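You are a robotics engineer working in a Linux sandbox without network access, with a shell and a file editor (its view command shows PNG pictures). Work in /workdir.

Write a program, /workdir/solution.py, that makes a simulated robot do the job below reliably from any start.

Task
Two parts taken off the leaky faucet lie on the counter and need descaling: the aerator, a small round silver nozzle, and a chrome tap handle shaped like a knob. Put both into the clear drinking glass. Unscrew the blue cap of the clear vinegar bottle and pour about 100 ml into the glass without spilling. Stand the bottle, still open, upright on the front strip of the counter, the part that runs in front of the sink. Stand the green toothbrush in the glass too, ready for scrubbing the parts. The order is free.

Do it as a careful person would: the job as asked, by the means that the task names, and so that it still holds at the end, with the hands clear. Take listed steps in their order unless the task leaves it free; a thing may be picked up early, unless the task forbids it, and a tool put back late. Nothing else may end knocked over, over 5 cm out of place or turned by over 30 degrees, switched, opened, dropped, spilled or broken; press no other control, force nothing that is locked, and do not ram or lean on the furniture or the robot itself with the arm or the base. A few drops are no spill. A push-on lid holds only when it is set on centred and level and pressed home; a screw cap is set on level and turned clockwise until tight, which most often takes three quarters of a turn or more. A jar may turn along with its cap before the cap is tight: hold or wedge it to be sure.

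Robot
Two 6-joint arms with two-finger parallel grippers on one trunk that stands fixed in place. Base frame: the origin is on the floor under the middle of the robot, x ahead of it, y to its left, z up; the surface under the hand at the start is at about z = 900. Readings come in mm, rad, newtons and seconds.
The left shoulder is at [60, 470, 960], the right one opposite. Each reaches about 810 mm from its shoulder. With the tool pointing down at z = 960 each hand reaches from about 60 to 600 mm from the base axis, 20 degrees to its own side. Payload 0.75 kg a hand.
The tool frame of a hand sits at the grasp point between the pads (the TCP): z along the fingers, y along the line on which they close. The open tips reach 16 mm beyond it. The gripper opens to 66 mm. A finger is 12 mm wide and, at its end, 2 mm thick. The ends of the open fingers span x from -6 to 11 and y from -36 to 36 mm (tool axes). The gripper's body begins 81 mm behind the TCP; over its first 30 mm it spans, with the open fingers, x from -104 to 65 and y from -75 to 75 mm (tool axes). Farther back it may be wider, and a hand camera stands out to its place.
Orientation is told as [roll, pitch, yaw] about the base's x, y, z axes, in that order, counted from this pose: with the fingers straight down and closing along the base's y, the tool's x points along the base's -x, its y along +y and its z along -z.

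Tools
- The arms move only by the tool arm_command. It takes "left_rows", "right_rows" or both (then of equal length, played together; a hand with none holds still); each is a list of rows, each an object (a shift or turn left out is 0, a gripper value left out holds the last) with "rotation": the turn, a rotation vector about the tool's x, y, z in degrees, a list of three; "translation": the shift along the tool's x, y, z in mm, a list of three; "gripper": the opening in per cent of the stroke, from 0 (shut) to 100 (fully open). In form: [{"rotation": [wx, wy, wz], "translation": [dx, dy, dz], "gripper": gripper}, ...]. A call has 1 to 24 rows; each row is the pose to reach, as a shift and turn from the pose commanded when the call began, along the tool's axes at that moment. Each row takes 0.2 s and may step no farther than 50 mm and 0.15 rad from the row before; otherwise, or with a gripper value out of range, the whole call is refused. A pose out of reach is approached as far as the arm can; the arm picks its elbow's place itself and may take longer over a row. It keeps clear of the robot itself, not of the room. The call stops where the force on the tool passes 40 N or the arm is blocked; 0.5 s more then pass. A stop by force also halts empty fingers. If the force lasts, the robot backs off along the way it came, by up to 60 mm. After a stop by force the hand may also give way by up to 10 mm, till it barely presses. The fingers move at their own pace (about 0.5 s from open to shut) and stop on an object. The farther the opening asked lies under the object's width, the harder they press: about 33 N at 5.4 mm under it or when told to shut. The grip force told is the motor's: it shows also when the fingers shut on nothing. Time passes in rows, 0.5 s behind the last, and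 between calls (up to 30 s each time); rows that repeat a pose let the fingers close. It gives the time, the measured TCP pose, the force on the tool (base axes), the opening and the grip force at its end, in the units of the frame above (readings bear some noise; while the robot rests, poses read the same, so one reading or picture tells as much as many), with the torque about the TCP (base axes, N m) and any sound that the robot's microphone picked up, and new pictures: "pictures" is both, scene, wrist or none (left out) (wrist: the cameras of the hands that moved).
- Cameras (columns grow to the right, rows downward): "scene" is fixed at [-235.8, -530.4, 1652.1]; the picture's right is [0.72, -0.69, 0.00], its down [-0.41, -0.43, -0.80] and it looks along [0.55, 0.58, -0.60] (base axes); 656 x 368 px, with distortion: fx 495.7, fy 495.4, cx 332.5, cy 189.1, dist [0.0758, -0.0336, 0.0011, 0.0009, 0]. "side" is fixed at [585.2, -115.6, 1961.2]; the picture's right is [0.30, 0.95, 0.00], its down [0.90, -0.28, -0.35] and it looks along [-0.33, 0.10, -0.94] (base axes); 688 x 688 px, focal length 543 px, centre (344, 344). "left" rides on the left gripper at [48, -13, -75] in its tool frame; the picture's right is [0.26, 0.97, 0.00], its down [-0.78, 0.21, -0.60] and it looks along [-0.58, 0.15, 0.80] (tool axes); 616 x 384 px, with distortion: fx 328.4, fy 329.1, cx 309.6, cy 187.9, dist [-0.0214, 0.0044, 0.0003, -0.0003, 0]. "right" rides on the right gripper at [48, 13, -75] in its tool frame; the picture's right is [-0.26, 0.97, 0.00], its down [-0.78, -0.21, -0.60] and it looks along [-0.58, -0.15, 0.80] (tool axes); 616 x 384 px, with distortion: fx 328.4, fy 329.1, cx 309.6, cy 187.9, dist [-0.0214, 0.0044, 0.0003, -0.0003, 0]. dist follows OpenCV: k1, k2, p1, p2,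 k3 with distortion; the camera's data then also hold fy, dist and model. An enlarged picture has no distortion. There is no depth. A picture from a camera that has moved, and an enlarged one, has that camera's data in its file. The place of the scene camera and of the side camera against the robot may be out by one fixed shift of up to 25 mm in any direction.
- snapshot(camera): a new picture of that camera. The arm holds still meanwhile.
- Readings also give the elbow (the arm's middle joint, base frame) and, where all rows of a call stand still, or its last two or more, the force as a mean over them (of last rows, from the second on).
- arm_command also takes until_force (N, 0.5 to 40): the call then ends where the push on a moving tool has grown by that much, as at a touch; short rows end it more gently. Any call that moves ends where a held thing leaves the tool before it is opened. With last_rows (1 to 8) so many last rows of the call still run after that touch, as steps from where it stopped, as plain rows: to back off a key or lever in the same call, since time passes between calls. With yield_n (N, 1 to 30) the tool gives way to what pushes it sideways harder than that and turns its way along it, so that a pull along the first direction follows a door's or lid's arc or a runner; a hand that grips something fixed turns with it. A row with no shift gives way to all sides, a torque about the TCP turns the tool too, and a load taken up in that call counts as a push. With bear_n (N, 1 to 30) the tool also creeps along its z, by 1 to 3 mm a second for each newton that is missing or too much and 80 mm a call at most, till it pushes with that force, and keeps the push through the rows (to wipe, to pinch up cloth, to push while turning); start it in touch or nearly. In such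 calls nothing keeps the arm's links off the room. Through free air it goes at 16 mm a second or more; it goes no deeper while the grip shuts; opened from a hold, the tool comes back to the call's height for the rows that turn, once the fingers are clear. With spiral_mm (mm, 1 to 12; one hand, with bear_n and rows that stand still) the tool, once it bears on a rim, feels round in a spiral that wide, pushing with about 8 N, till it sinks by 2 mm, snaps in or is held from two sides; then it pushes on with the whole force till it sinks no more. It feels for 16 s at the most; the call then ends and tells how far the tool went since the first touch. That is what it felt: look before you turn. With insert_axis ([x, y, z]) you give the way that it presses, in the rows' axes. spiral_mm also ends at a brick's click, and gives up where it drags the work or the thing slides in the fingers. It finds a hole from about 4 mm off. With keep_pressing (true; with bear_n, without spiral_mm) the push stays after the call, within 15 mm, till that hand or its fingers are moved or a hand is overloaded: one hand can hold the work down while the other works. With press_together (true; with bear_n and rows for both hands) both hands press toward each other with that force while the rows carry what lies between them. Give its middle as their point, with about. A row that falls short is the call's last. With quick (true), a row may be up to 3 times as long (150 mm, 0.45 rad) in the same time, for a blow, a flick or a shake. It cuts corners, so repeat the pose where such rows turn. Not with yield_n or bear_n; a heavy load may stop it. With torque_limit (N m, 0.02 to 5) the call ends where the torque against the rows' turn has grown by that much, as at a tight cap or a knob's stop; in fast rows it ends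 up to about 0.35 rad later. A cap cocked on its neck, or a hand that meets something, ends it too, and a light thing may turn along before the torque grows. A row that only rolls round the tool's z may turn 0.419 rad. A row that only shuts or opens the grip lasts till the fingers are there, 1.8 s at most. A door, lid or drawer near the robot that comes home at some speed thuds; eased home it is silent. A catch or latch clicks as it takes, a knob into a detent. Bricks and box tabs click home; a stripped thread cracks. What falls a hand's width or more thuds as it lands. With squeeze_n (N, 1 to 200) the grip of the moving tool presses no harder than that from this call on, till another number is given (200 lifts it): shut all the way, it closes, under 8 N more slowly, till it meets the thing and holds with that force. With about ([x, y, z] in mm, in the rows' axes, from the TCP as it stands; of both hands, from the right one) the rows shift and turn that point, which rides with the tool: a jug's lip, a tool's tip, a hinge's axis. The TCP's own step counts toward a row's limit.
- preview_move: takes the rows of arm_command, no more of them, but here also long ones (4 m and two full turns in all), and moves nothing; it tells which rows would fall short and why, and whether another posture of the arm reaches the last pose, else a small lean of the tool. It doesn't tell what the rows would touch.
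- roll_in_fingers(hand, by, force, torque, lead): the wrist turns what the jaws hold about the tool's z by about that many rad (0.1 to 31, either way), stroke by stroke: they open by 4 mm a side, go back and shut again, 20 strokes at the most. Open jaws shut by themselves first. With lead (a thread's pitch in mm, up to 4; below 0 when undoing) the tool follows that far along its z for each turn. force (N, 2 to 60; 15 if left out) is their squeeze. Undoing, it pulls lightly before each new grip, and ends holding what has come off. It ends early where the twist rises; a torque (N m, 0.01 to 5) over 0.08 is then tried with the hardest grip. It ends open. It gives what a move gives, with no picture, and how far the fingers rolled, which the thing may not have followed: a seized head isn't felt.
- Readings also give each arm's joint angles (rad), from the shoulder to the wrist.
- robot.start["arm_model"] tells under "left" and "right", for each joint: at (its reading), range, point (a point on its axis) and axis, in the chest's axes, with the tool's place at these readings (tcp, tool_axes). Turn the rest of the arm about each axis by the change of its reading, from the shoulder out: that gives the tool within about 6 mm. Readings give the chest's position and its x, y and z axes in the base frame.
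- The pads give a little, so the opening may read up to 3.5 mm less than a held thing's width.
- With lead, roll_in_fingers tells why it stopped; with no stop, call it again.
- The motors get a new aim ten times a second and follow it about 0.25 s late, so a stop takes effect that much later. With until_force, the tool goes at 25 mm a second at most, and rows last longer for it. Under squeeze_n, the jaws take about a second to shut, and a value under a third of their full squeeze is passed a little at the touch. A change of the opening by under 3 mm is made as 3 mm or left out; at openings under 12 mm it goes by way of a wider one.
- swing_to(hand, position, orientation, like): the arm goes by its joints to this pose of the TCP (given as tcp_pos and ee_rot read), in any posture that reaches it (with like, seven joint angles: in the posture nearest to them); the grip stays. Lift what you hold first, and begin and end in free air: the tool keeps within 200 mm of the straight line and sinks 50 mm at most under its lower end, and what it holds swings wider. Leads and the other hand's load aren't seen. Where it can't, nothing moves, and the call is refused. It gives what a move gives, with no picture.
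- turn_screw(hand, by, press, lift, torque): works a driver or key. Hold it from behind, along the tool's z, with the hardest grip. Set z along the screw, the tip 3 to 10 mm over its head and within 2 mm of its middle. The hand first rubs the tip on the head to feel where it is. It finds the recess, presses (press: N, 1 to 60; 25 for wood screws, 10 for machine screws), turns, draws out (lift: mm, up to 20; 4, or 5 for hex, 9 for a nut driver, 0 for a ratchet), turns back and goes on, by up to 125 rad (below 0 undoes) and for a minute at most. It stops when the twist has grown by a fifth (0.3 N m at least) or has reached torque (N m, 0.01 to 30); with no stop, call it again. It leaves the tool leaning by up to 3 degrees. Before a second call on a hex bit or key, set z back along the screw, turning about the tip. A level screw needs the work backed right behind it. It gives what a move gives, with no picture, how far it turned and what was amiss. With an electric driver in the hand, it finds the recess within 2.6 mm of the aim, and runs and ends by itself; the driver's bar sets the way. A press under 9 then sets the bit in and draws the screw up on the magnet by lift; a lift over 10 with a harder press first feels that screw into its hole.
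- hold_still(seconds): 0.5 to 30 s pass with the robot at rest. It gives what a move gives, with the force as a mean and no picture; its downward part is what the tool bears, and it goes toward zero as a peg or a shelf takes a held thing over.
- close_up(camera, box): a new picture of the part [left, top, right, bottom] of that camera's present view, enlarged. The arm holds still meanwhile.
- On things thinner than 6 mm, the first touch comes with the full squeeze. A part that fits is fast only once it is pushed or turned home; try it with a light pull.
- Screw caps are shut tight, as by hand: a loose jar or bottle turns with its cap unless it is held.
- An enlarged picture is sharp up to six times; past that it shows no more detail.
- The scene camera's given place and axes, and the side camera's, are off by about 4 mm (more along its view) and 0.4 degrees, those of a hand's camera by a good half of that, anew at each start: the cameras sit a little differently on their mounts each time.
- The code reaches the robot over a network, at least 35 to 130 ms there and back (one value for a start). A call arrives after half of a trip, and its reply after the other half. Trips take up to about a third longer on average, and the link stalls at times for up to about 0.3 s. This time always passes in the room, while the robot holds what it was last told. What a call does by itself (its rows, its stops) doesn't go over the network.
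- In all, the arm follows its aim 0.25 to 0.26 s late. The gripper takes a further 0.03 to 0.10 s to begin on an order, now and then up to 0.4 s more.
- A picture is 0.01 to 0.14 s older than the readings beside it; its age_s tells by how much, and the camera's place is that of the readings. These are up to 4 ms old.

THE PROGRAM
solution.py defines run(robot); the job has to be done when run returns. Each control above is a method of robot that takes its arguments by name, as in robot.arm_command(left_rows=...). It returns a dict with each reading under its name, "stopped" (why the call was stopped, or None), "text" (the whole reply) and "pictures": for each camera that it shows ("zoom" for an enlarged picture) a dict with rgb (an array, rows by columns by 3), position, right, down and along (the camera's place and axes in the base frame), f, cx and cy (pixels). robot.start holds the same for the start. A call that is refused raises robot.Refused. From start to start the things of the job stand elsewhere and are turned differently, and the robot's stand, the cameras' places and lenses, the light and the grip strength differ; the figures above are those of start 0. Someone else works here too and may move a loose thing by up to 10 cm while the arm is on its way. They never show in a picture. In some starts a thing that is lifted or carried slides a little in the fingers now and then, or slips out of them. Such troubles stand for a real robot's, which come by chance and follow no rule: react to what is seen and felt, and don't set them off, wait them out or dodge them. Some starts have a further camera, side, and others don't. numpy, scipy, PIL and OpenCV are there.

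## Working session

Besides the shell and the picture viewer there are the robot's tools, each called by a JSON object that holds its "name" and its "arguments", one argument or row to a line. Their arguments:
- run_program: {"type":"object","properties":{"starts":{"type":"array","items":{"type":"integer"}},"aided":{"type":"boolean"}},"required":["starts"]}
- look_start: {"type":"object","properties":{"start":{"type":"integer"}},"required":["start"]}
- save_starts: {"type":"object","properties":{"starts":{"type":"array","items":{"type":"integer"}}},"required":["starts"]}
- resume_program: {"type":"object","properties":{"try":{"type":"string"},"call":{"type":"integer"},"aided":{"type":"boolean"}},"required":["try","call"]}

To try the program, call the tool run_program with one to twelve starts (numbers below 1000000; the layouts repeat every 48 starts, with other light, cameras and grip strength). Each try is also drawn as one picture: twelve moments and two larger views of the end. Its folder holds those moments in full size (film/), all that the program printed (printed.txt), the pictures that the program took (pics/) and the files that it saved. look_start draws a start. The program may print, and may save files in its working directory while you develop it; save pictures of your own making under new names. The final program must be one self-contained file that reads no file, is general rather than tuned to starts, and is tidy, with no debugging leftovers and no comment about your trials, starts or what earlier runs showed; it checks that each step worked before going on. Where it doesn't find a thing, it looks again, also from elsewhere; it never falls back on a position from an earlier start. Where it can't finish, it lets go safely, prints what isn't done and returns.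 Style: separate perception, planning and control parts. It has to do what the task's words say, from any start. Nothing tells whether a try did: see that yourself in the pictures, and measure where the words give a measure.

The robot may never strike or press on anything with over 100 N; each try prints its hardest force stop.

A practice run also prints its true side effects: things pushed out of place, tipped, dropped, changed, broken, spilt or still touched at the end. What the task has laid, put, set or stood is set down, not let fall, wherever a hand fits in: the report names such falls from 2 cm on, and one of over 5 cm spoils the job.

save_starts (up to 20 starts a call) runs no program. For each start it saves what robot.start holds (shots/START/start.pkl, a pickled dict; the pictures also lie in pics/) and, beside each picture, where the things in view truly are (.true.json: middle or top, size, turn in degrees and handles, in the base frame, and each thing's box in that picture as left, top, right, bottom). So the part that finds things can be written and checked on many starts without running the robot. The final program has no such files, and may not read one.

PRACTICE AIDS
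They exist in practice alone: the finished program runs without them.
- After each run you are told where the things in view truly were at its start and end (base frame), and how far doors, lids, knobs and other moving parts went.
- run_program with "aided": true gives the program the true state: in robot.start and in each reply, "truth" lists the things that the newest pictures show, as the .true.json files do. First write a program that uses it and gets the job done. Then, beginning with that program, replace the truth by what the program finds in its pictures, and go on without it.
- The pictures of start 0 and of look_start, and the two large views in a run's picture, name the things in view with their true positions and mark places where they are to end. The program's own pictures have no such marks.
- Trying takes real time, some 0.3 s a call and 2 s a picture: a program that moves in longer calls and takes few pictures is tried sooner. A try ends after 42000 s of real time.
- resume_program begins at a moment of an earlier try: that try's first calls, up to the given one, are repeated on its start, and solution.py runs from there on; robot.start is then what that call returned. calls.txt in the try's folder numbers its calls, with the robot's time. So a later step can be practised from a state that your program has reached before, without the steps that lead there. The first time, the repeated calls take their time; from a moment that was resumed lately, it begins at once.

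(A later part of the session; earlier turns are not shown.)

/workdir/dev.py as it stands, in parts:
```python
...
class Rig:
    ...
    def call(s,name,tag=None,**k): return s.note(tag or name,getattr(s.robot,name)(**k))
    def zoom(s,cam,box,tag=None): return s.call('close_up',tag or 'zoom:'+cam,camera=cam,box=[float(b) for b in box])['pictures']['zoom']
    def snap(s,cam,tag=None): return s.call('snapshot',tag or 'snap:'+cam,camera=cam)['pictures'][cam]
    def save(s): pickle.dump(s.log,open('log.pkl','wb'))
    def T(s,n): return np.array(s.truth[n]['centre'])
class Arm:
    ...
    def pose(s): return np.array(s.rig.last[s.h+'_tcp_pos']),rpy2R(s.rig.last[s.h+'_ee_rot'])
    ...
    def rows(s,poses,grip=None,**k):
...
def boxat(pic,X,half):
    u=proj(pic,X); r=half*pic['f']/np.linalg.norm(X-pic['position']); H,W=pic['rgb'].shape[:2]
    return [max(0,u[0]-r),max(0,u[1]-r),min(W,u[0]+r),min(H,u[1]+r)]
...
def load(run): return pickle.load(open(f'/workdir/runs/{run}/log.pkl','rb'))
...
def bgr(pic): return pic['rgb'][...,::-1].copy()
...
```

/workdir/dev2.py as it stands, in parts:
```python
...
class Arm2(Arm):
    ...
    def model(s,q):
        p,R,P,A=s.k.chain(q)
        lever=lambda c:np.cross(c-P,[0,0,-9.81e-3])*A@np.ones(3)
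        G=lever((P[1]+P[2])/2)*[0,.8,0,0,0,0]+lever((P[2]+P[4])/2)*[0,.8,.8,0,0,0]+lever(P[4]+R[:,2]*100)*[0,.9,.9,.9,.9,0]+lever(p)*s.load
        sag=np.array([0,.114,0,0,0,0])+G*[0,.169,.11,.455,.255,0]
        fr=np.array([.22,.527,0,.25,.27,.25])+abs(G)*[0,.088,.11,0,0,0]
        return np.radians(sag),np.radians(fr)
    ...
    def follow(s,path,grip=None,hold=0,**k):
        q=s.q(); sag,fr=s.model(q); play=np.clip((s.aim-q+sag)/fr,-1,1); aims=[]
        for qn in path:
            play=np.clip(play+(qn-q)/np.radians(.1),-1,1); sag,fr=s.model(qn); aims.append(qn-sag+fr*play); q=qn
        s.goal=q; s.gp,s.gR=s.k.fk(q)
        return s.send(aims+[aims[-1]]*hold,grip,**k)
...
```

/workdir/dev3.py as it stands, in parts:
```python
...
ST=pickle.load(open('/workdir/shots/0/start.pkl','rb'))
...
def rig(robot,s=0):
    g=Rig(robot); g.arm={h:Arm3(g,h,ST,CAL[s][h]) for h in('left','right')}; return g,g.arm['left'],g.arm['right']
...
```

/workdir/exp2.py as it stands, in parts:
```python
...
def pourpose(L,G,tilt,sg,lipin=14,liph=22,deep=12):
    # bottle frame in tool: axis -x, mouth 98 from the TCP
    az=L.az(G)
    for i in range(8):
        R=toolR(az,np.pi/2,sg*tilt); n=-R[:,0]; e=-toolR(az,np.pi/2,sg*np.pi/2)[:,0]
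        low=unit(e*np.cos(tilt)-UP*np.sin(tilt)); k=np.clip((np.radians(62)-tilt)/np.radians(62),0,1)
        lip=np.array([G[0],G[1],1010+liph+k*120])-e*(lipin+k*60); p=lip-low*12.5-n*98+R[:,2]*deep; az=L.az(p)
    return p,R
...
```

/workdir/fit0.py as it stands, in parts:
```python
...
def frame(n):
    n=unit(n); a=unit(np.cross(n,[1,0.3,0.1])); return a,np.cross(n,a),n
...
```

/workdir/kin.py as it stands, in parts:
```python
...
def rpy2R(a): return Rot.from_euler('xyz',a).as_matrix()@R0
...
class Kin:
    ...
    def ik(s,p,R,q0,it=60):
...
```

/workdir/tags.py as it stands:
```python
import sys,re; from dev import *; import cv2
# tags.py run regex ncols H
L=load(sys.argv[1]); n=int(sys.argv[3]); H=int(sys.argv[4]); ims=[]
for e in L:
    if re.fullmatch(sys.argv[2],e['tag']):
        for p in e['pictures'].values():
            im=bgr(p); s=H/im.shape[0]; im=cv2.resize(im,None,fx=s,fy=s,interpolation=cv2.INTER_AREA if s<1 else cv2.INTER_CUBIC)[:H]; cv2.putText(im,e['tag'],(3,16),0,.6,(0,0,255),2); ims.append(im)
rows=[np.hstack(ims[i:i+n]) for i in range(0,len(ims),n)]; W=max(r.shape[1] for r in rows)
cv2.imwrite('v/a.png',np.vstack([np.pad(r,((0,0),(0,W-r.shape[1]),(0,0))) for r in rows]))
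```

View /workdir/v/a.png

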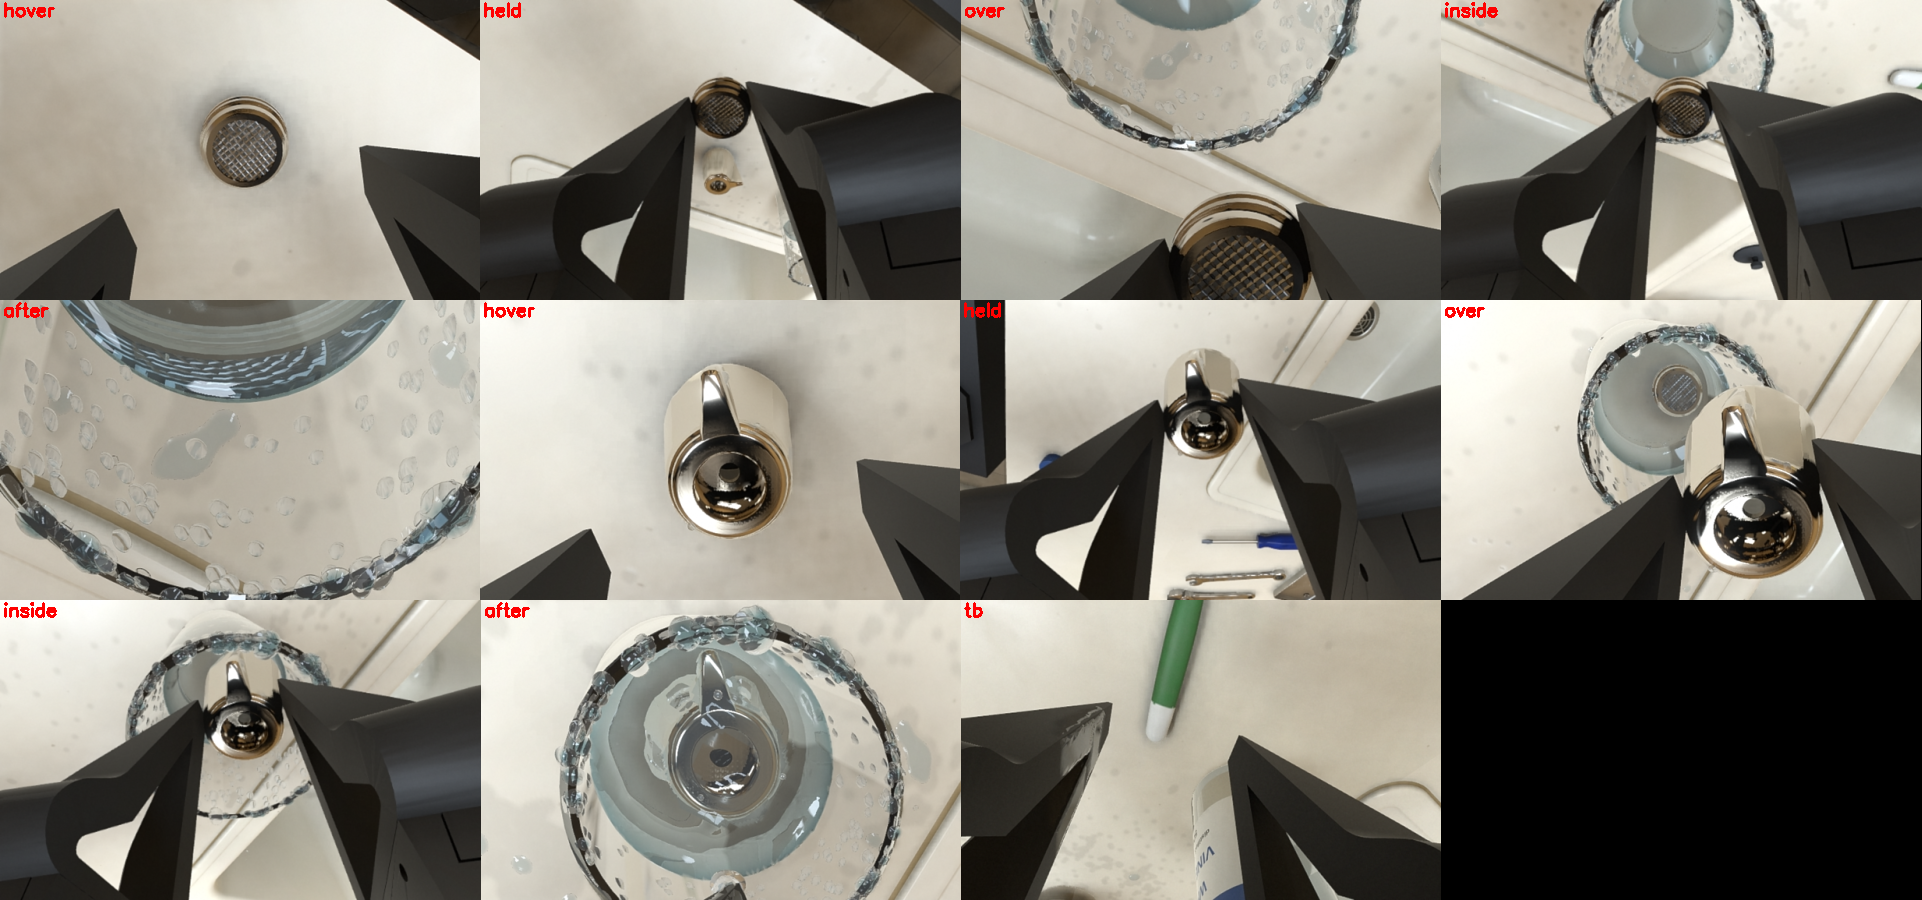

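```bash
cd /workdir; python - <<'E'
from dev import *
L=load('016_start0')
for i,e in enumerate(L):
    if e['tag'] in('b0','p76_0'): print(i,e['tag'],e['clock'],L[i-1].get('hand'),L[i-1].get('aim'))
E
cat > solution.py <<'E'
import sys; sys.path.insert(0,'/workdir')
from exp2 import *
def run(robot):
    g,L,R=rig(robot)
    old=load('016_start0'); N=CALL=[i for i,e in enumerate(old) if e['tag']=='p76_0'][0]
    g.snap('side'); L.aim=old[N-1]['aim']; L.goal=old[N-1]['goal']; L.load=.38; G=g.T('glass'); c=np.array([G[0],G[1],955.]); t0=76
    try:
        for t,n in((87.5,7),(70,3)):
            q=L.q(); path=[]
            for tt in np.linspace(t0,t,int(abs(t-t0)/2)+2)[1:]:
                q,e=L.k.ik(*pourpose(L,G,np.radians(tt),1,liph=18),q); path.append(q)
            L.follow(path); t0=t
            for i in range(n):
                if i: g.call('hold_still',seconds=.5)
                R.zoom(c+[0,0,20],90,f'p{t}_{i}'); g.log[-1]['tilt']=np.degrees(np.arccos(-L.pose()[1][2,0]))
        g.zoom('side',boxat(ST['pictures']['side'],c,150),'top')
    finally: g.save()
E
```

```text
41 b0 66.6 right [ 0.5 -0.4  2.5  1.1  0.4 -1.4]
43 p76_0 71.0 left [ 0.8  0.5  1.6 -0.  -0.6 -1.3]
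```

{"name": "resume_program", "arguments": {
  "try": "016_start0",
  "call": 43,
  "aided": true
}}

```text
start 0: the program ran to its end; ended at 87 s after 22 calls; force stops 0; side effects: vinegar tipped; vinegar is still touched; vinegar does not stay where it was left; picture: runs/019_start0/film.png
truly, at the start (base frame, mm): aerator middle [295.0, -256.0, 905.0], turned 157.0 degrees; glass middle [434.0, -65.0, 955.0], turned -43.0 degrees; cold tap handle middle [427.0, -187.0, 924.0], turned 129.0 degrees; vinegar bottle middle [413.0, 64.0, 1009.0], turned -51.0 degrees; counter front strip top [385.0, -100.0, 900.0], turned -90.0 degrees; toothbrush middle [345.0, 217.0, 908.0], turned 114.0 degrees; scrubbing brush middle [560.0, 388.0, 942.0], turned -87.0 degrees; vinegar bottle cap middle [413.0, 64.0, 1113.0], turned -51.0 degrees
truly, at the end (base frame, mm): aerator middle [295.0, -256.0, 905.0], turned 157.0 degrees; glass middle [434.0, -65.0, 955.0], turned -43.0 degrees; cold tap handle middle [427.0, -187.0, 924.0], turned 129.0 degrees; vinegar bottle middle [520.0, 23.0, 997.0], turned -47.0 degrees; counter front strip top [385.0, -100.0, 900.0], turned -90.0 degrees; toothbrush middle [345.0, 217.0, 908.0], turned 114.0 degrees; vinegar bottle cap middle [314.0, -441.0, 908.0], turned 6.0 degrees; sink stopper middle [725.0, 285.0, 913.0], turned -90.0 degrees; spout outlet middle [856.0, -144.0, 1037.0], turned to 0.0 degrees (shut 0.0, open 0.0); scrubbing brush middle [560.0, 388.0, 942.0], turned -87.0 degrees; swing spout middle [936.0, -119.0, 1021.0], turned to 17.0 degrees (shut -60.0, open 60.0); sponge middle [715.0, 390.0, 916.0]
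truly, parts that move: right sink cupboard door turns from 0 (shut) to 100 (open) degrees: 0 at the start, 0 to 0 on the way, 0 at the end; spout outlet turns from 0 (shut) to 0 (open) degrees: 0 at the start, 0 to 0 on the way, 0 at the end; swing spout turns from -60 (shut) to 60 (open) degrees: 17 at the start, 17 to 17 on the way, 17 at the end
```

```bash
cd /workdir; python tags.py 019_start0 'p.*|top' 4 300; python -c "
from dev import *
print([(e['tag'],e['clock'],round(e.get('tilt',0),1)) for e in load('019_start0') if e['tag'][0]=='p'])"
```

```text
[('p87.5_0', 73.3, np.float64(87.2)), ('p87.5_1', 74.6, np.float64(87.3)), ('p87.5_2', 75.9, np.float64(87.4)), ('p87.5_3', 77.3, np.float64(87.4)), ('p87.5_4', 78.6, np.float64(87.4)), ('p87.5_5', 79.9, np.float64(87.4)), ('p87.5_6', 81.2, np.float64(87.4)), ('p70_0', 84.0, np.float64(69.3)), ('p70_1', 85.3, np.float64(69.3)), ('p70_2', 86.6, np.float64(69.3))]
```

View /workdir/v/a.png

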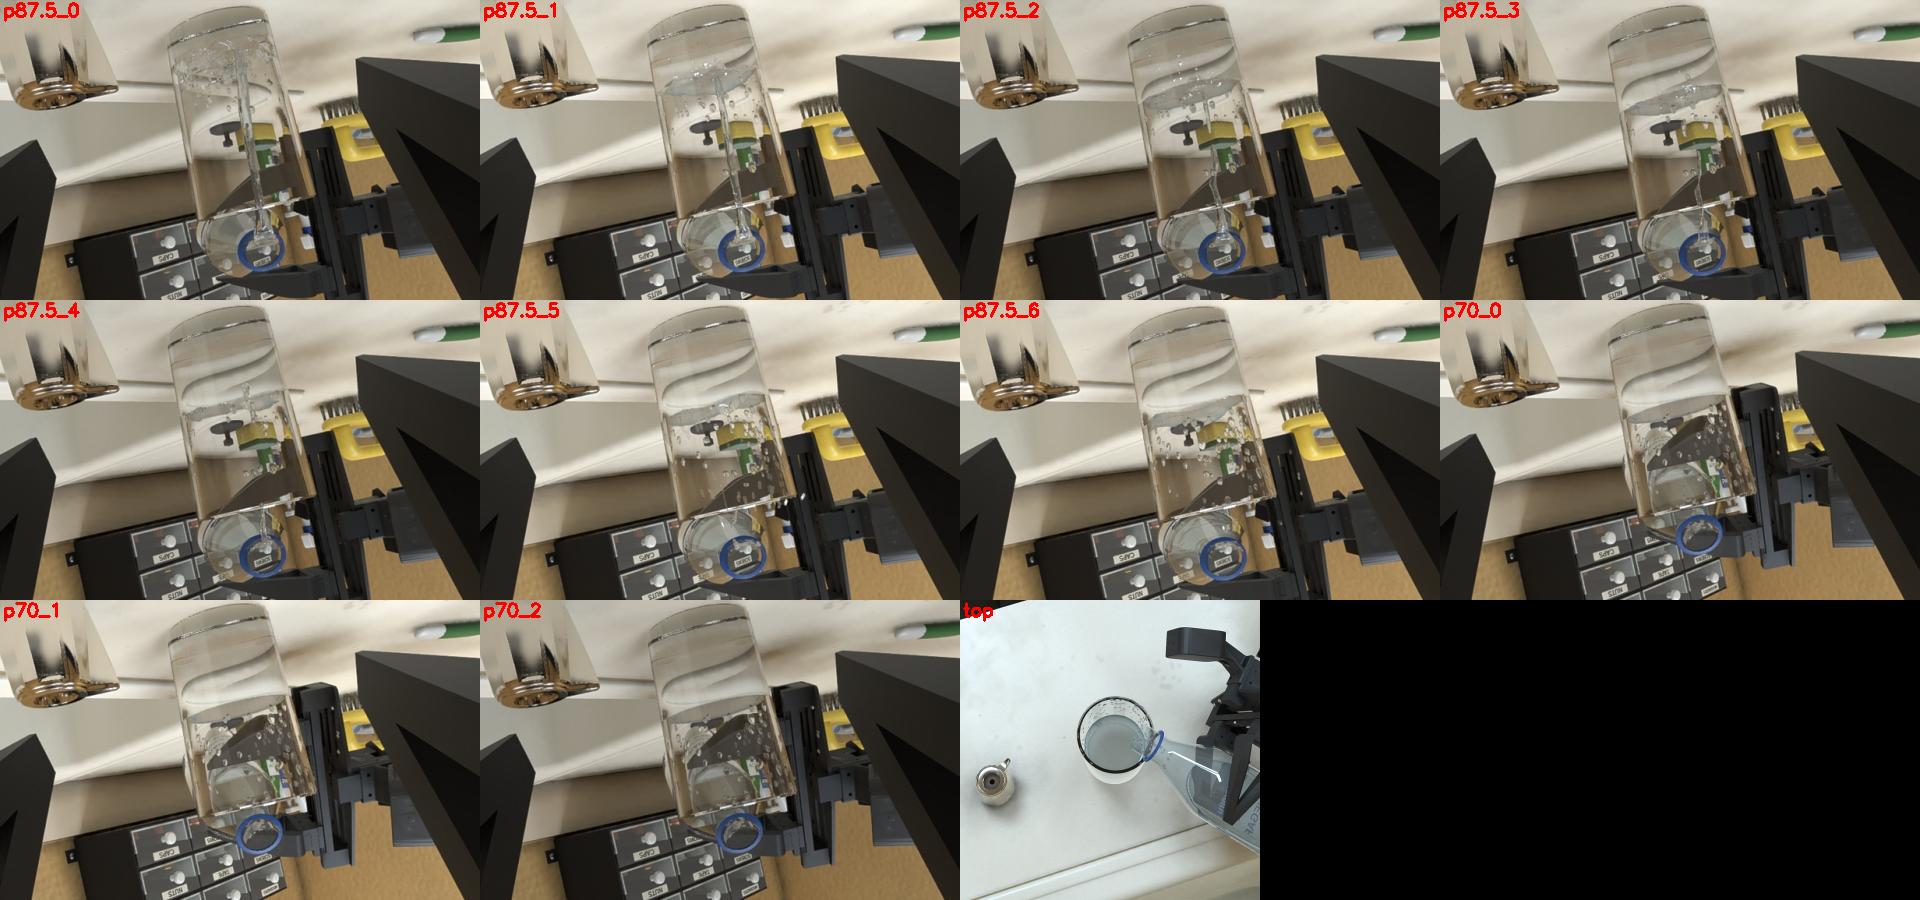

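```bash
cd /workdir; df -h . | tail -1; du -sh runs; ls runs/019_start0/pics | head -5; cat runs/019_start0/pics/$(ls runs/019_start0/pics | head -1); python - <<'E'
from dev import *; import cv2
np.set_printoptions(precision=2)
M={'left':[],'right':[]}
for s in range(56):
    st=pickle.load(open(f'shots/{s}/start.pkl','rb'))
    for h in M:
        p=st['pictures'][h]; R=rpy2R(st[h+'_ee_rot']); M[h].append(np.r_[(p['position']-st[h+'_tcp_pos'])@R,p['along']@R,p['f'],p['cx'],p['cy'],p['rgb'].shape[:2],st[h+'_grip_width']])
for h in M: print(h,np.mean(M[h],0),'\n',np.std(M[h],0),'\n',np.min(M[h],0),'\n',np.max(M[h],0))
ims=[bgr(pickle.load(open(f'shots/{s}/start.pkl','rb'))['pictures'][h]) for s in(1,2,3,23) for h in('left','right')]
cv2.imwrite('v/a.png',np.vstack([np.hstack(ims[i:i+2]) for i in range(0,8,2)])[:,:]);
print(st.keys()); print(st['arm_model']['left'])
E
```

```text
/dev/vda        252G  2.5G   79G   3% /
731M	runs
055_zoom.json
055_zoom.png
056_side.json
056_side.png
059_zoom.json
{"position": [253.1, -307.2, 1003.5], "right": [-0.7205, 0.6626, 0.2044], "down": [0.149, -0.1398, 0.9789], "along": [0.6772, 0.7359, 0.002], "f": 954.3, "cx": 243.3, "cy": 374.7, "age_s": 0.11}left [ 47.81 -12.76 -74.08  -0.58   0.15   0.8  328.4  309.6  187.9  384.   616.    65.99] 
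 [0.84 0.83 0.22 0.   0.   0.   0.   0.   0.   0.   0.   0.08] 
 [ 46.32 -14.25 -74.49  -0.58   0.15   0.8  328.4  309.6  187.9  384.   616.    65.9 ] 
 [ 49.15 -11.26 -73.39  -0.58   0.15   0.8  328.4  309.6  187.9  384.   616.    66.1 ]
right [ 47.66  12.64 -74.85  -0.58  -0.15   0.8  328.4  309.6  187.9  384.   616.    65.99] 
 [0.31 0.29 0.18 0.   0.   0.   0.   0.   0.   0.   0.   0.08] 
 [ 47.06  12.06 -75.24  -0.58  -0.16   0.8  328.4  309.6  187.9  384.   616.    65.9 ] 
 [ 48.43  13.25 -74.36  -0.57  -0.15   0.8  328.4  309.6  187.9  384.   616.    66.1 ]
dict_keys(['stopped', 'text', 'clock', 'left_tcp_pos', 'left_ee_rot', 'left_wrist_force', 'left_moment', 'left_grip_width', 'left_gripper_force', 'left_joint angles', 'left_elbow', 'right_tcp_pos', 'right_ee_rot', 'right_wrist_force', 'right_moment', 'right_grip_width', 'right_gripper_force', 'right_joint angles', 'right_elbow', 'chest position', 'chest axes', 'pictures', 'arm_model'])
{'at': [0.00192, -0.3372, 0.0, 1.58511, -0.0014, 1.89857, 0.00227], 'range': [[-3.05433, 3.05433], [-1.81514, 1.22173], [0.0, 0.0], [0.03491, 3.10669], [-3.05433, 3.05433], [-1.8326, 2.19911], [-3.05433, 3.05433]], 'point': [[60.0, 470.0, -48.1], [60.0, 470.0, 0.0], [60.0, 470.0, 0.0], [17.0, 470.1, 302.8], [206.6, 469.7, 366.2], [301.5, 469.5, 398.0], [301.0, 469.7, 293.2]], 'axis': [[0.0, 0.0, -1.0], [0.002, 1.0, 0.0], [0.0, 0.0, 0.0], [0.002, 1.0, 0.0], [-0.9484, 0.0019, -0.3172], [0.0016, 1.0, 0.0013], [0.005, -0.0013, 1.0]], 'slides': [False, False, False, False, False, False, False], 'tcp': [300.5, 469.8, 198.2], 'tool_axes': [[-1.0, -0.0015, 0.0042], [-0.0015, 1.0, 0.0013], [-0.0042, 0.0013, -1.0]]}
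```

View /workdir/v/a.png

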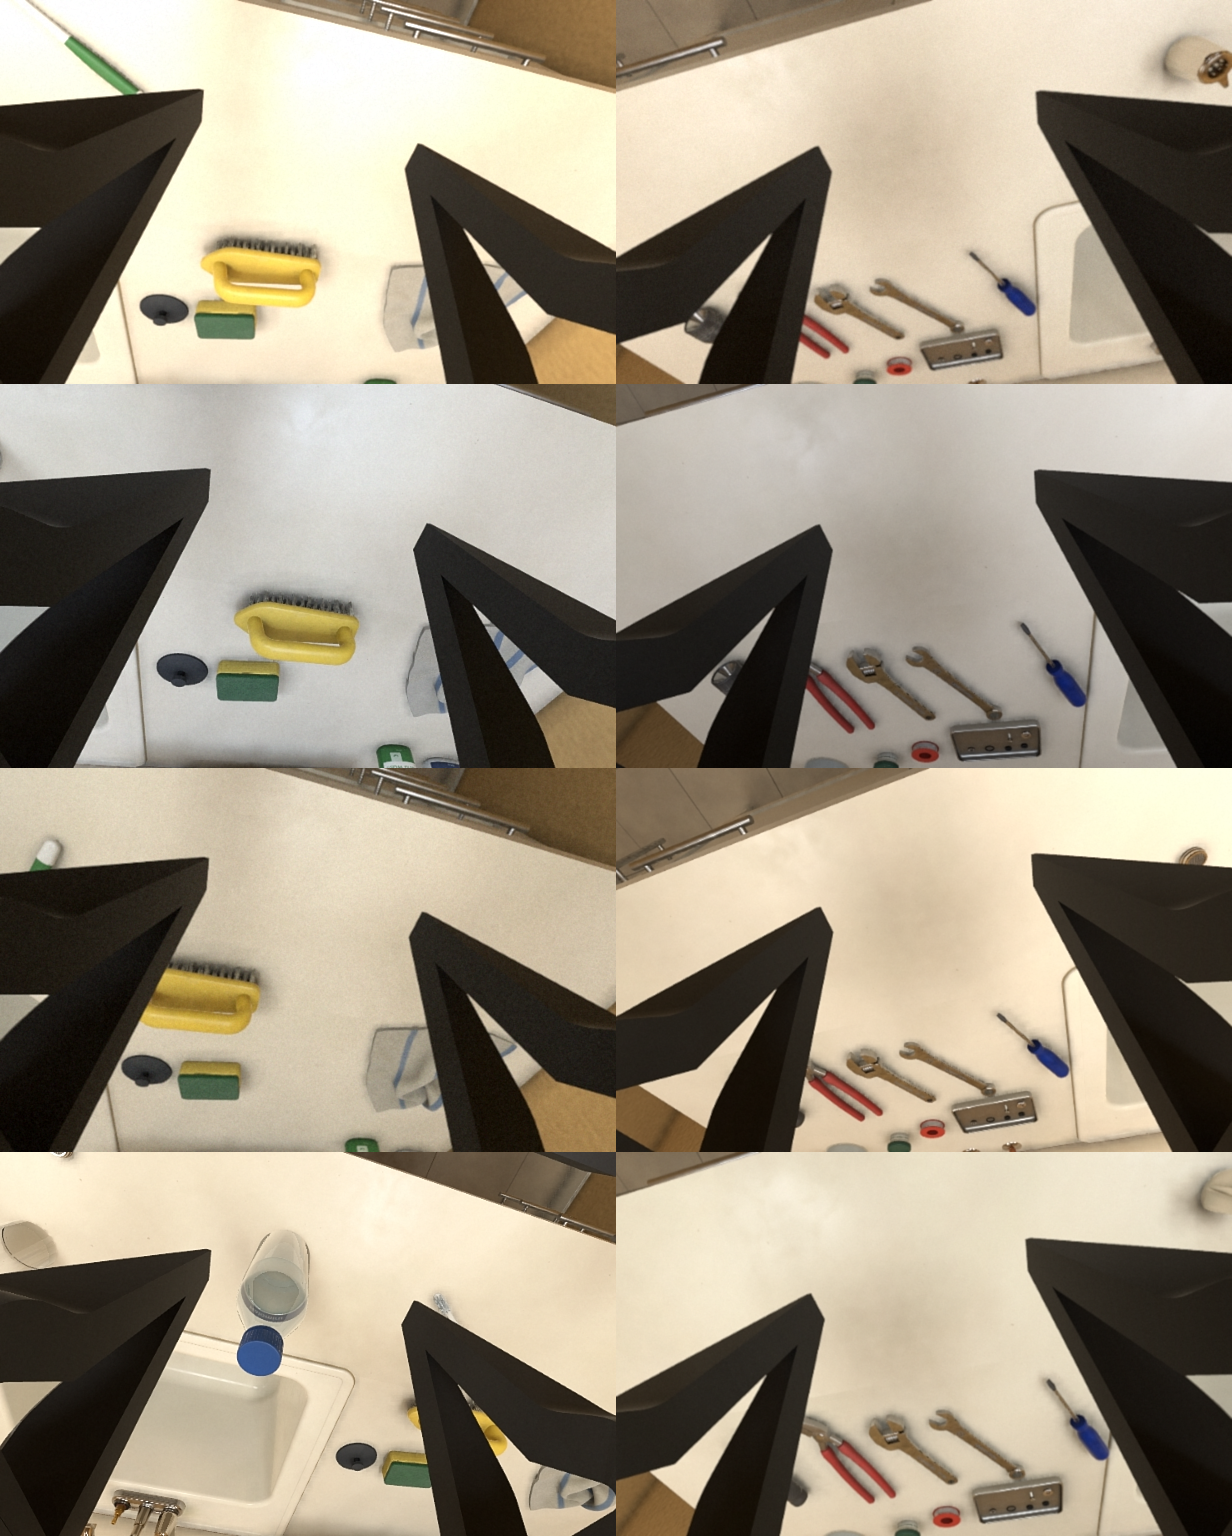

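```bash
mkdir -p /workdir/src; cd /workdir; cat > src/a_head.py <<'E'
"""Descaling job: vinegar, two faucet parts and a toothbrush go into a drinking glass.

The program has four parts. Perception finds the things in the hand cameras' pictures and
calibrates the arms on them. Planning picks hands, grasps and paths that keep clear of what
stands on the counter. Control moves the soft arms. The job strings these together and checks
each step. Lengths are in mm, angles in rad, poses are 4 x 4 matrices in the base frame.
"""
import itertools
import warnings

import cv2
import numpy as np
from scipy import ndimage
from scipy.optimize import least_squares
from scipy.spatial.transform import Rotation

deg = np.radians

COUNTER = 900.0
OPEN = 66.0

# Solids of revolution are given as (height, radius) rows.
GLASS = np.array([(0, 31.0), (110, 36.0)])
GLASS_WALL = 2.7
GLASS_FLOOR = COUNTER + 15.5
RIM = COUNTER + 110
BOTTLE = np.array([(0, 32.5), (135, 32.5), (145, 31), (157, 25.7), (167, 21.5), (177, 17.5), (187, 14.3),
                   (199, 14.3), (200, 16), (221, 16)])
KNOB = np.array([(0, 19.0), (40, 17.0), (41, 27.0), (48, 27.0)])
CAP_MIDDLE = 211.0      # heights on the bottle
COLLAR = 201.0
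MOUTH = 218.0
NECK_RADIUS = 12.5
DOSE = 100.0            # ml


class Setback(Exception):
    """A step cannot go on as planned."""


# ======================================================================================
# Geometry and kinematics
# ======================================================================================

UP = np.array([0.0, 0.0, 1.0])


def norm(v):
    return np.linalg.norm(v, axis=-1)


def unit(v):
    return np.asarray(v, float) / norm(v)[..., None]


def wrap(angle):
    return (angle + np.pi) % (2 * np.pi) - np.pi


def heading(angle):
    """Level unit vector(s) at that azimuth."""
    return np.stack([np.cos(angle), np.sin(angle), np.zeros_like(angle)], -1)


def azimuth(v):
    return np.arctan2(v[..., 1], v[..., 0])


def spin(axis, angle):
    """Pose(s) turned about the x, y or z axis (0, 1, 2)."""
    angle = np.asarray(angle, float)
    pose = np.zeros(angle.shape + (4, 4)) + np.eye(4)
    i, j = (axis + 1) % 3, (axis + 2) % 3
    pose[..., i, i] = pose[..., j, j] = np.cos(angle)
    pose[..., j, i] = np.sin(angle)
    pose[..., i, j] = -np.sin(angle)
    return pose


def shift(v):
    v = np.asarray(v, float)
    pose = np.zeros(v.shape[:-1] + (4, 4)) + np.eye(4)
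    pose[..., :3, 3] = v
    return pose


def turn(rotvec):
    pose = np.eye(4)
    pose[:3, :3] = Rotation.from_rotvec(rotvec).as_matrix()
    return pose


def rotvec(pose):
    return Rotation.from_matrix(pose[..., :3, :3]).as_rotvec()


def place(pose):
    return pose[..., :3, 3]


def carry(pose, points):
    """The points (n x 3) of a body at the given pose(s)."""
    return points @ np.swapaxes(pose[..., :3, :3], -1, -2) + pose[..., None, :3, 3]


def attitude(toward, lean, roll=0.0):
    """A tool that leans from straight down toward an azimuth and is then rolled about its z."""
    return spin(2, toward) @ spin(1, np.pi - np.asarray(lean)) @ spin(2, roll)


def between(start, end, step, angle_step=0.08):
    """Poses on the straight line from start (left out) to end."""
    move, rotation = place(end) - place(start), rotvec(inv(start) @ end)
    count = int(max(norm(move) / step, norm(rotation) / angle_step)) + 1
    return np.array([shift(move * t) @ start @ turn(rotation * t) for t in np.arange(1, count + 1) / count])


def grid(*values):
    """All combinations of the values, as one flat array each."""
    return [a.ravel() for a in np.meshgrid(*values, indexing="ij")]


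inv = np.linalg.inv
JOINTS = [0, 1, 3, 4, 5, 6]     # the third entry of the robot's joint lists does not move


class Chain:
    """Closed-form kinematics of one arm; `error` is what its joint readings fall short by."""

    def __init__(self, model, chest):
        points, at = np.array(model["point"])[JOINTS] + chest, np.array(model["at"])[JOINTS]
        self.limits = np.array(model["range"])[JOINTS]
        self.shoulder = points[1]
        upper = points[2] - points[1]
        self.upper = norm(upper)
        self.fore = norm(points[4] - points[2])
        self.hand = norm(model["tcp"] + chest - points[4])
        self.crank = np.arctan2(upper @ heading(-at[0]), upper[2]) - at[1]
        self.error = np.zeros(6)

    def frames(self, q, error=None):
        """Poses of shoulder, elbow, wrist and tool at the joint readings q."""
        a = np.moveaxis(np.asarray(q) + (self.error if error is None else error), -1, 0)
        shoulder = shift(self.shoulder) @ spin(2, -a[0]) @ spin(1, a[1] + self.crank)
        elbow = shoulder @ shift(UP * self.upper) @ spin(1, a[2] - self.crank)
        wrist = elbow @ shift(UP * self.fore) @ spin(2, -a[3])
        return shoulder, elbow, wrist, wrist @ spin(1, a[4]) @ spin(2, -a[5]) @ shift(UP * self.hand)

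    def tool(self, q, error=None):
        return self.frames(q, error)[3]

    def as_read(self, q):
        return self.tool(q, np.zeros(6))

    def solve(self, pose):
        """Joint readings for the pose(s), elbow up and forearm unflipped; NaN where out of reach."""
        wrist = place(pose) - self.hand * pose[..., :3, 2] - self.shoulder
        span, toward = norm(wrist), azimuth(wrist)
        with np.errstate(invalid="ignore"):
            bend = np.arccos((span ** 2 - self.upper ** 2 - self.fore ** 2) / (2 * self.upper * self.fore))
        upper = np.arccos(wrist[..., 2] / span) - np.arctan2(self.fore * np.sin(bend), self.upper + self.fore * np.cos(bend))
        rest = spin(1, -upper - bend) @ spin(2, -toward) @ pose
        side = np.where(rest[..., 0, 2] < 0, -1.0, 1.0)
        twist = np.arctan2(side * rest[..., 1, 2], side * rest[..., 0, 2])
        pitch = side * np.arccos(np.clip(rest[..., 2, 2], -1, 1))
        rest = spin(1, -pitch) @ spin(2, -twist) @ rest
        roll = np.arctan2(rest[..., 1, 0], rest[..., 0, 0])
        q = wrap(np.stack([-toward, upper - self.crank, bend + self.crank, -twist, pitch, -roll], -1) - self.error)
        inside = ((q > self.limits[:, 0] + 0.06) & (q < self.limits[:, 1] - 0.06)).all(-1)
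        return np.where((inside & (span < self.upper + self.fore - 11))[..., None], q, np.nan)

    def toward(self, point):
        return azimuth(point - self.shoulder)

    def stretch(self, q):
        """Distance of the wrist from the shoulder."""
        return norm(place(self.frames(q)[2]) - self.shoulder)
E
cat > t_chain.py <<'E'
import pickle,numpy as np
exec(open('src/a_head.py').read())
import kin
L=pickle.load(open('runs/016_start0/log.pkl','rb')); st=L[0]; st0=pickle.load(open('shots/0/start.pkl','rb'))
for h in('left','right'):
    c=Chain(st0['arm_model'][h],np.array(st0['chest position'])); print(c.upper,c.fore,c.hand,c.crank)
    q=np.array([e[h+'_joint angles'] for e in L])[:,JOINTS]; T=c.tool(q); P=np.array([e[h+'_tcp_pos'] for e in L]); R=np.array([kin.rpy2R(e[h+'_ee_rot']) for e in L])
    print((place(T)-P).mean(0),(place(T)-P).std(0),np.degrees(norm(rotvec(T[:,:3,:3]@R.transpose(0,2,1)))).max()); s=c.solve(T); print(np.nanmax(abs(s-q),0),np.isnan(s[:,0]).sum())
E
python t_chain.py
```

```text
305.8949165971871 299.9739655370113 199.70851258772126 0.19593227900120197
[ 0.05770941 -0.0167539  -0.02053274] [0.28032006 0.25012535 0.42570339] 0.1912518650520112
[4.44089210e-16 7.49400542e-16 1.55431223e-15 7.74554032e-16
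 1.44328993e-15 7.07767178e-16] 0
305.8238872292352 300.0698918585469 199.8037036693764 0.19592911760674922
[ 1.34564152e-01 -3.93576863e+02 -1.74172815e-01] [  0.3018738  181.58895791   0.30745519] 160.7779821080796
[5.55111512e-16 7.21644966e-16 1.33226763e-15 2.22044605e-15
 8.88178420e-16 2.44249065e-15] 0
```

```bash
cd /workdir; python - <<'E'
s=open('src/a_head.py').read()
s=s.replace('''        self.crank = np.arctan2(upper @ heading(-at[0]), upper[2]) - at[1]
''','''        axes = np.array(model["axis"])[JOINTS]
        self.signs = np.ones(6)
        self.signs[[0, 3, 5]] = np.sign([axes[0] @ UP, axes[3] @ (points[4] - points[2]), axes[5] @ model["tool_axes"][2]])
        self.crank = np.arctan2(upper @ heading(self.signs[0] * at[0]), upper[2]) - at[1]
''')
s=s.replace("np.moveaxis(np.asarray(q) + (self.error if error is None else error), -1, 0)","np.moveaxis((q + (self.error if error is None else error)) * self.signs, -1, 0)")
s=s.replace("spin(2, -a[0])","spin(2, a[0])").replace("spin(2, -a[3])","spin(2, a[3])").replace("spin(2, -a[5])","spin(2, a[5])")
s=s.replace("np.stack([-toward, upper - self.crank, bend + self.crank, -twist, pitch, -roll], -1) - self.error","np.stack([toward, upper - self.crank, bend + self.crank, twist, pitch, roll], -1) * self.signs - self.error")
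open('src/a_head.py','w').write(s)
E
python t_chain.py; python - <<'E'
import pickle,numpy as np
exec(open('/workdir/src/a_head.py').read())
for s in(0,23,27,40,7):
  st=pickle.load(open(f'/workdir/shots/{s}/start.pkl','rb'))
  for h in('left','right'):
    c=Chain(st['arm_model'][h],np.array(st['chest position'])); q=np.array(st[h+'_joint angles'])[JOINTS]; print(s,h,c.signs,round(c.crank,4),c.shoulder.round(1),(place(c.tool(q))-st[h+'_tcp_pos']).round(1),q.round(2))
E
```

```text
305.8949165971871 299.9739655370113 199.70851258772126 0.19593227900120197
[ 0.05770941 -0.0167539  -0.02053274] [0.28032006 0.25012535 0.42570339] 0.1912518650520112
[4.44089210e-16 7.49400542e-16 1.55431223e-15 7.74554032e-16
 1.44328993e-15 7.07767178e-16] 0
305.8238872292352 300.0698918585469 199.8037036693764 0.19592911760674922
[ 0.13456415 -0.00703011 -0.17417282] [0.3018738  0.24510486 0.30745519] 0.2512642292815171
[3.33066907e-16 7.21644966e-16 1.33226763e-15 2.22044605e-15
 8.88178420e-16 2.44249065e-15] 0
0 left [-1.  1.  1. -1.  1. -1.] 0.1959 [ 60.1 470.  960. ] [-0.  -0.3 -0.4] [ 0.   -0.34  1.59 -0.    1.9   0.  ]
0 right [1. 1. 1. 1. 1. 1.] 0.1959 [  60.1 -470.   960. ] [ 0.2 -0.3 -0.1] [-0.   -0.34  1.58 -0.    1.9  -0.  ]
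23 left [-1.  1.  1. -1.  1. -1.] 0.196 [ 59.9 469.8 959.9] [-0.2 -0.6  0.2] [0.86 0.11 0.85 0.   2.19 0.85]
23 right [1. 1. 1. 1. 1. 1.] 0.1958 [  59.9 -470.2  959.9] [-0.3 -0.3  0.1] [ 0.   -0.34  1.58 -0.    1.9   0.  ]
27 left [-1.  1.  1. -1.  1. -1.] 0.1958 [ 59.8 470.1 959.9] [-0.6  0.3 -0.2] [ 0.   -0.34  1.58  0.    1.9   0.  ]
27 right [1. 1. 1. 1. 1. 1.] 0.1959 [  59.8 -469.9  959.9] [-0.  -0.2 -0.1] [0.85 0.03 0.95 0.   2.17 0.85]
40 left [-1.  1.  1. -1.  1. -1.] 0.1959 [ 60. 470. 960.] [ 0.3 -0.3 -0.5] [0.85 0.04 0.93 0.   2.18 0.85]
40 right [1. 1. 1. 1. 1. 1.] 0.1961 [  60. -470.  960.] [-0.2 -0.1  0. ] [ 0.   -0.34  1.58  0.    1.9   0.  ]
7 left [-1.  1.  1. -1.  1. -1.] 0.1958 [ 59.9 470.1 959.9] [-0.3  0.5 -0.4] [-0.   -0.34  1.58  0.    1.9  -0.  ]
7 right [1. 1. 1. 1. 1. 1.] 0.1958 [  59.9 -469.9  959.9] [-0.3  0.2 -0.2] [ 0.   -0.34  1.58  0.    1.9   0.  ]
```

```bash
cd /workdir; cat > opt_survey.py <<'E'
import pickle,numpy as np,cv2,sys
exec(open('src/a_head.py').read())
np.set_printoptions(precision=2,suppress=True,linewidth=170)
import kin
st=pickle.load(open('shots/0/start.pkl','rb')); LAY=pickle.load(open('layouts.pkl','rb')); H=('right','left')
C={h:Chain(st['arm_model'][h],np.array(st['chest position'])) for h in H}; M={}; MASK={}
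for h in H:
    p=st['pictures'][h]; T=np.eye(4); T[:3,:3]=np.c_[p['right'],p['down'],p['along']]; T[:3,3]=p['position']; M[h]=inv(C[h].tool(np.array(st[h+'_joint angles'])[JOINTS]))@T
    g=np.median([pickle.load(open(f'shots/{s}/start.pkl','rb'))['pictures'][h]['rgb'].mean(2) for s in range(8)],0); m=(g>60); m[:80]=True
    for r in range(150,384):
        c=np.where(m[r])[0]; lab,_=ndimage.label(m[r]); m[r]=lab==lab[308]
    MASK[h]=ndimage.distance_transform_edt(np.pad(m,1))[1:-1,1:-1]
def pix(T,X):
    d=carry(inv(T),X); return 328.4*d[...,:2]/d[...,2:]+[309.6,187.9],d[...,2]
def vis(h,T,X,r):
    u,z=pix(T,X); i=np.clip(u,0,[615,383]).astype(int); v=T[:3,3]-X
    return (z>50)&(MASK[h][i[...,1],i[...,0]]>r*328/z+2)&(v[...,2]/norm(v)>.55)
def cam(h,q,x): return C[h].tool(q,x[:6])@shift(x[9:12])@turn(x[6:9])@M[h]
SIG=np.r_[deg([.5,.4,.5,1.2,1.2,3,.25,.25,.25]),2.2,2.2,2.2]
def jac(f):
    f0=f(np.zeros(12)); return np.stack([(f(np.eye(12)[i]*SIG[i]*.01)-f0)/.01 for i in range(12)],-1)
N=['vinegar bottle cap','glass','aerator','cold tap handle','toothbrush']; Z=[1111,1010,908,948,906]; RR=np.array([20,36,15,20,35.])
LS=list(range(0,46,2))+[19,27,41]; X=np.array([[[*LAY[s][n]['centre'][:2],z] for n,z in zip(N,Z)] for s in LS])
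rng=np.random.default_rng(int(sys.argv[1])); cands=[]
while len(cands)<500:
    q=np.round(deg(np.round([rng.uniform(-20,90),rng.uniform(-60,35),rng.uniform(20,110),rng.uniform(-75,75),rng.uniform(25,118),rng.uniform(-160,160)],0)//5*5),4); T=C['right'].tool(q)
    low=carry(T,np.array([(0,36,16),(0,-36,16),(-104,0,-90),(65,0,-70),(0,75,-81),(0,-75,-81)])); 
    if low[:,2].min()<1170 or C['right'].stretch(q)>575 or low[:,1].max()>60 or low[:,0].min()<90: continue
    v=[vis(h,cam(h,q,np.zeros(12)),X,RR) for h in H]
    if np.mean(v)<.4: continue
    info=np.zeros((len(LS),34,34))
    for a,h in enumerate(H):
        T=cam(h,q,np.zeros(12)); Jc=jac(lambda x:pix(cam(h,q,x),X)[0]); Jx=np.stack([pix(T,X+np.eye(3)[i]*.01)[0]-pix(T,X)[0] for i in range(2)],-1)/.01
        Jf=np.zeros((len(LS),5,2,34)); Jf[...,a*12:a*12+12]=Jc
        for k in range(5): Jf[:,k,:,24+2*k:26+2*k]=Jx[:,k]
        Jf=(Jf*v[a][...,None,None]/.5).reshape(len(LS),10,34); info+=Jf.transpose(0,2,1)@Jf
    gx,gy=grid(np.arange(270,690,30.),np.arange(-460,580,40.)); G=np.c_[gx,gy,0*gx+906]; G2=G[(gy>-330)&(gy<300)&(gx>320)]+[0,0,104]; G3=G[(gy>-120)&(gy<300)&(gx>320)]+[0,0,205]
    cov=np.concatenate([sum(vis(h,cam(h,q,np.zeros(12)),g,r)*1 for h in H) for g,r in((G,22),(G2,38),(G3,22))])
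    cands.append((q,info,cov))
P0=np.diag(np.r_[np.ones(24),np.ones(10)*1e-4])
for a,h in enumerate(H):
    Jt=jac(lambda x:pix(shift(x[9:12])@turn(x[6:9])@M[h],np.array([(4,34,16.),(4,-34,16)]))[0]).reshape(4,12)/.7; P0[a*12:a*12+12,a*12:a*12+12]+=Jt.T@Jt
rows=[]
for a,h,k,lean,z in((1,'left',0,90,1020),(1,'left',1,90,1020),(0,'right',1,40,1000),(0,'right',2,20,917),(0,'right',3,20,950),(1,'left',4,10,917)):
    Jl=np.zeros((len(LS),6,34))
    for i in range(len(LS)):
        p=X[i,k]*[1,1,0]+UP*z; q=C[h].solve(shift(p)@attitude(C[h].toward(p),deg(lean)))
        if np.isnan(q[0]): continue
        T0=C[h].tool(q); Jl[i,:,a*12:a*12+12]=jac(lambda x:np.r_[place(C[h].tool(q,x[:6])),rotvec(C[h].tool(q,x[:6])@inv(T0))*150]); Jl[i,:2,24+2*k:26+2*k]=-np.eye(2); Jl[i,2]*=1.5
    rows.append(Jl)
A=np.concatenate(rows,1)
def cost(S,full=False):
    I=P0+sum(cands[i][1] for i in S); e=np.einsum('lij,lij->li',A@inv(I),A).reshape(len(LS),6,6); c=sum(cands[i][2] for i in S)
    if full: print('err',np.sqrt(e.mean(0)),'worst',np.sqrt(e.sum(2).max()),'cover',np.bincount(c))
    return np.sqrt((e.sum(2)**2).mean())+8*(np.clip(3-c,0,9)**2).mean()
for K in(5,6,7):
    S=list(rng.choice(len(cands),K))
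    for it in range(3):
        for j in range(K): S[j]=min(range(len(cands)),key=lambda i:cost(S[:j]+[i]+S[j+1:]))
    print(K,cost(S,True)); 
    for i in sorted(S,key=lambda i:cands[i][0][5]): print(np.degrees(cands[i][0]).round().astype(int).tolist(),place(C['right'].tool(cands[i][0])).round())
E
(time python opt_survey.py 0 > o0.txt) 2>&1 | grep real & python opt_survey.py 1 > o1.txt; wait; cat o0.txt; grep -v "^ \[\|^err" o1.txt
```

```text
real	0m0.795sTraceback (most recent call last):
  File "/workdir/opt_survey.py", line 23, in <module>
    LS=list(range(0,46,2))+[19,27,41]; X=np.array([[[*LAY[s][n]['centre'][:2],z] for n,z in zip(N,Z)] for s in LS])
                                                      ~~~~~~^^^
KeyError: 'vinegar bottle cap'
```

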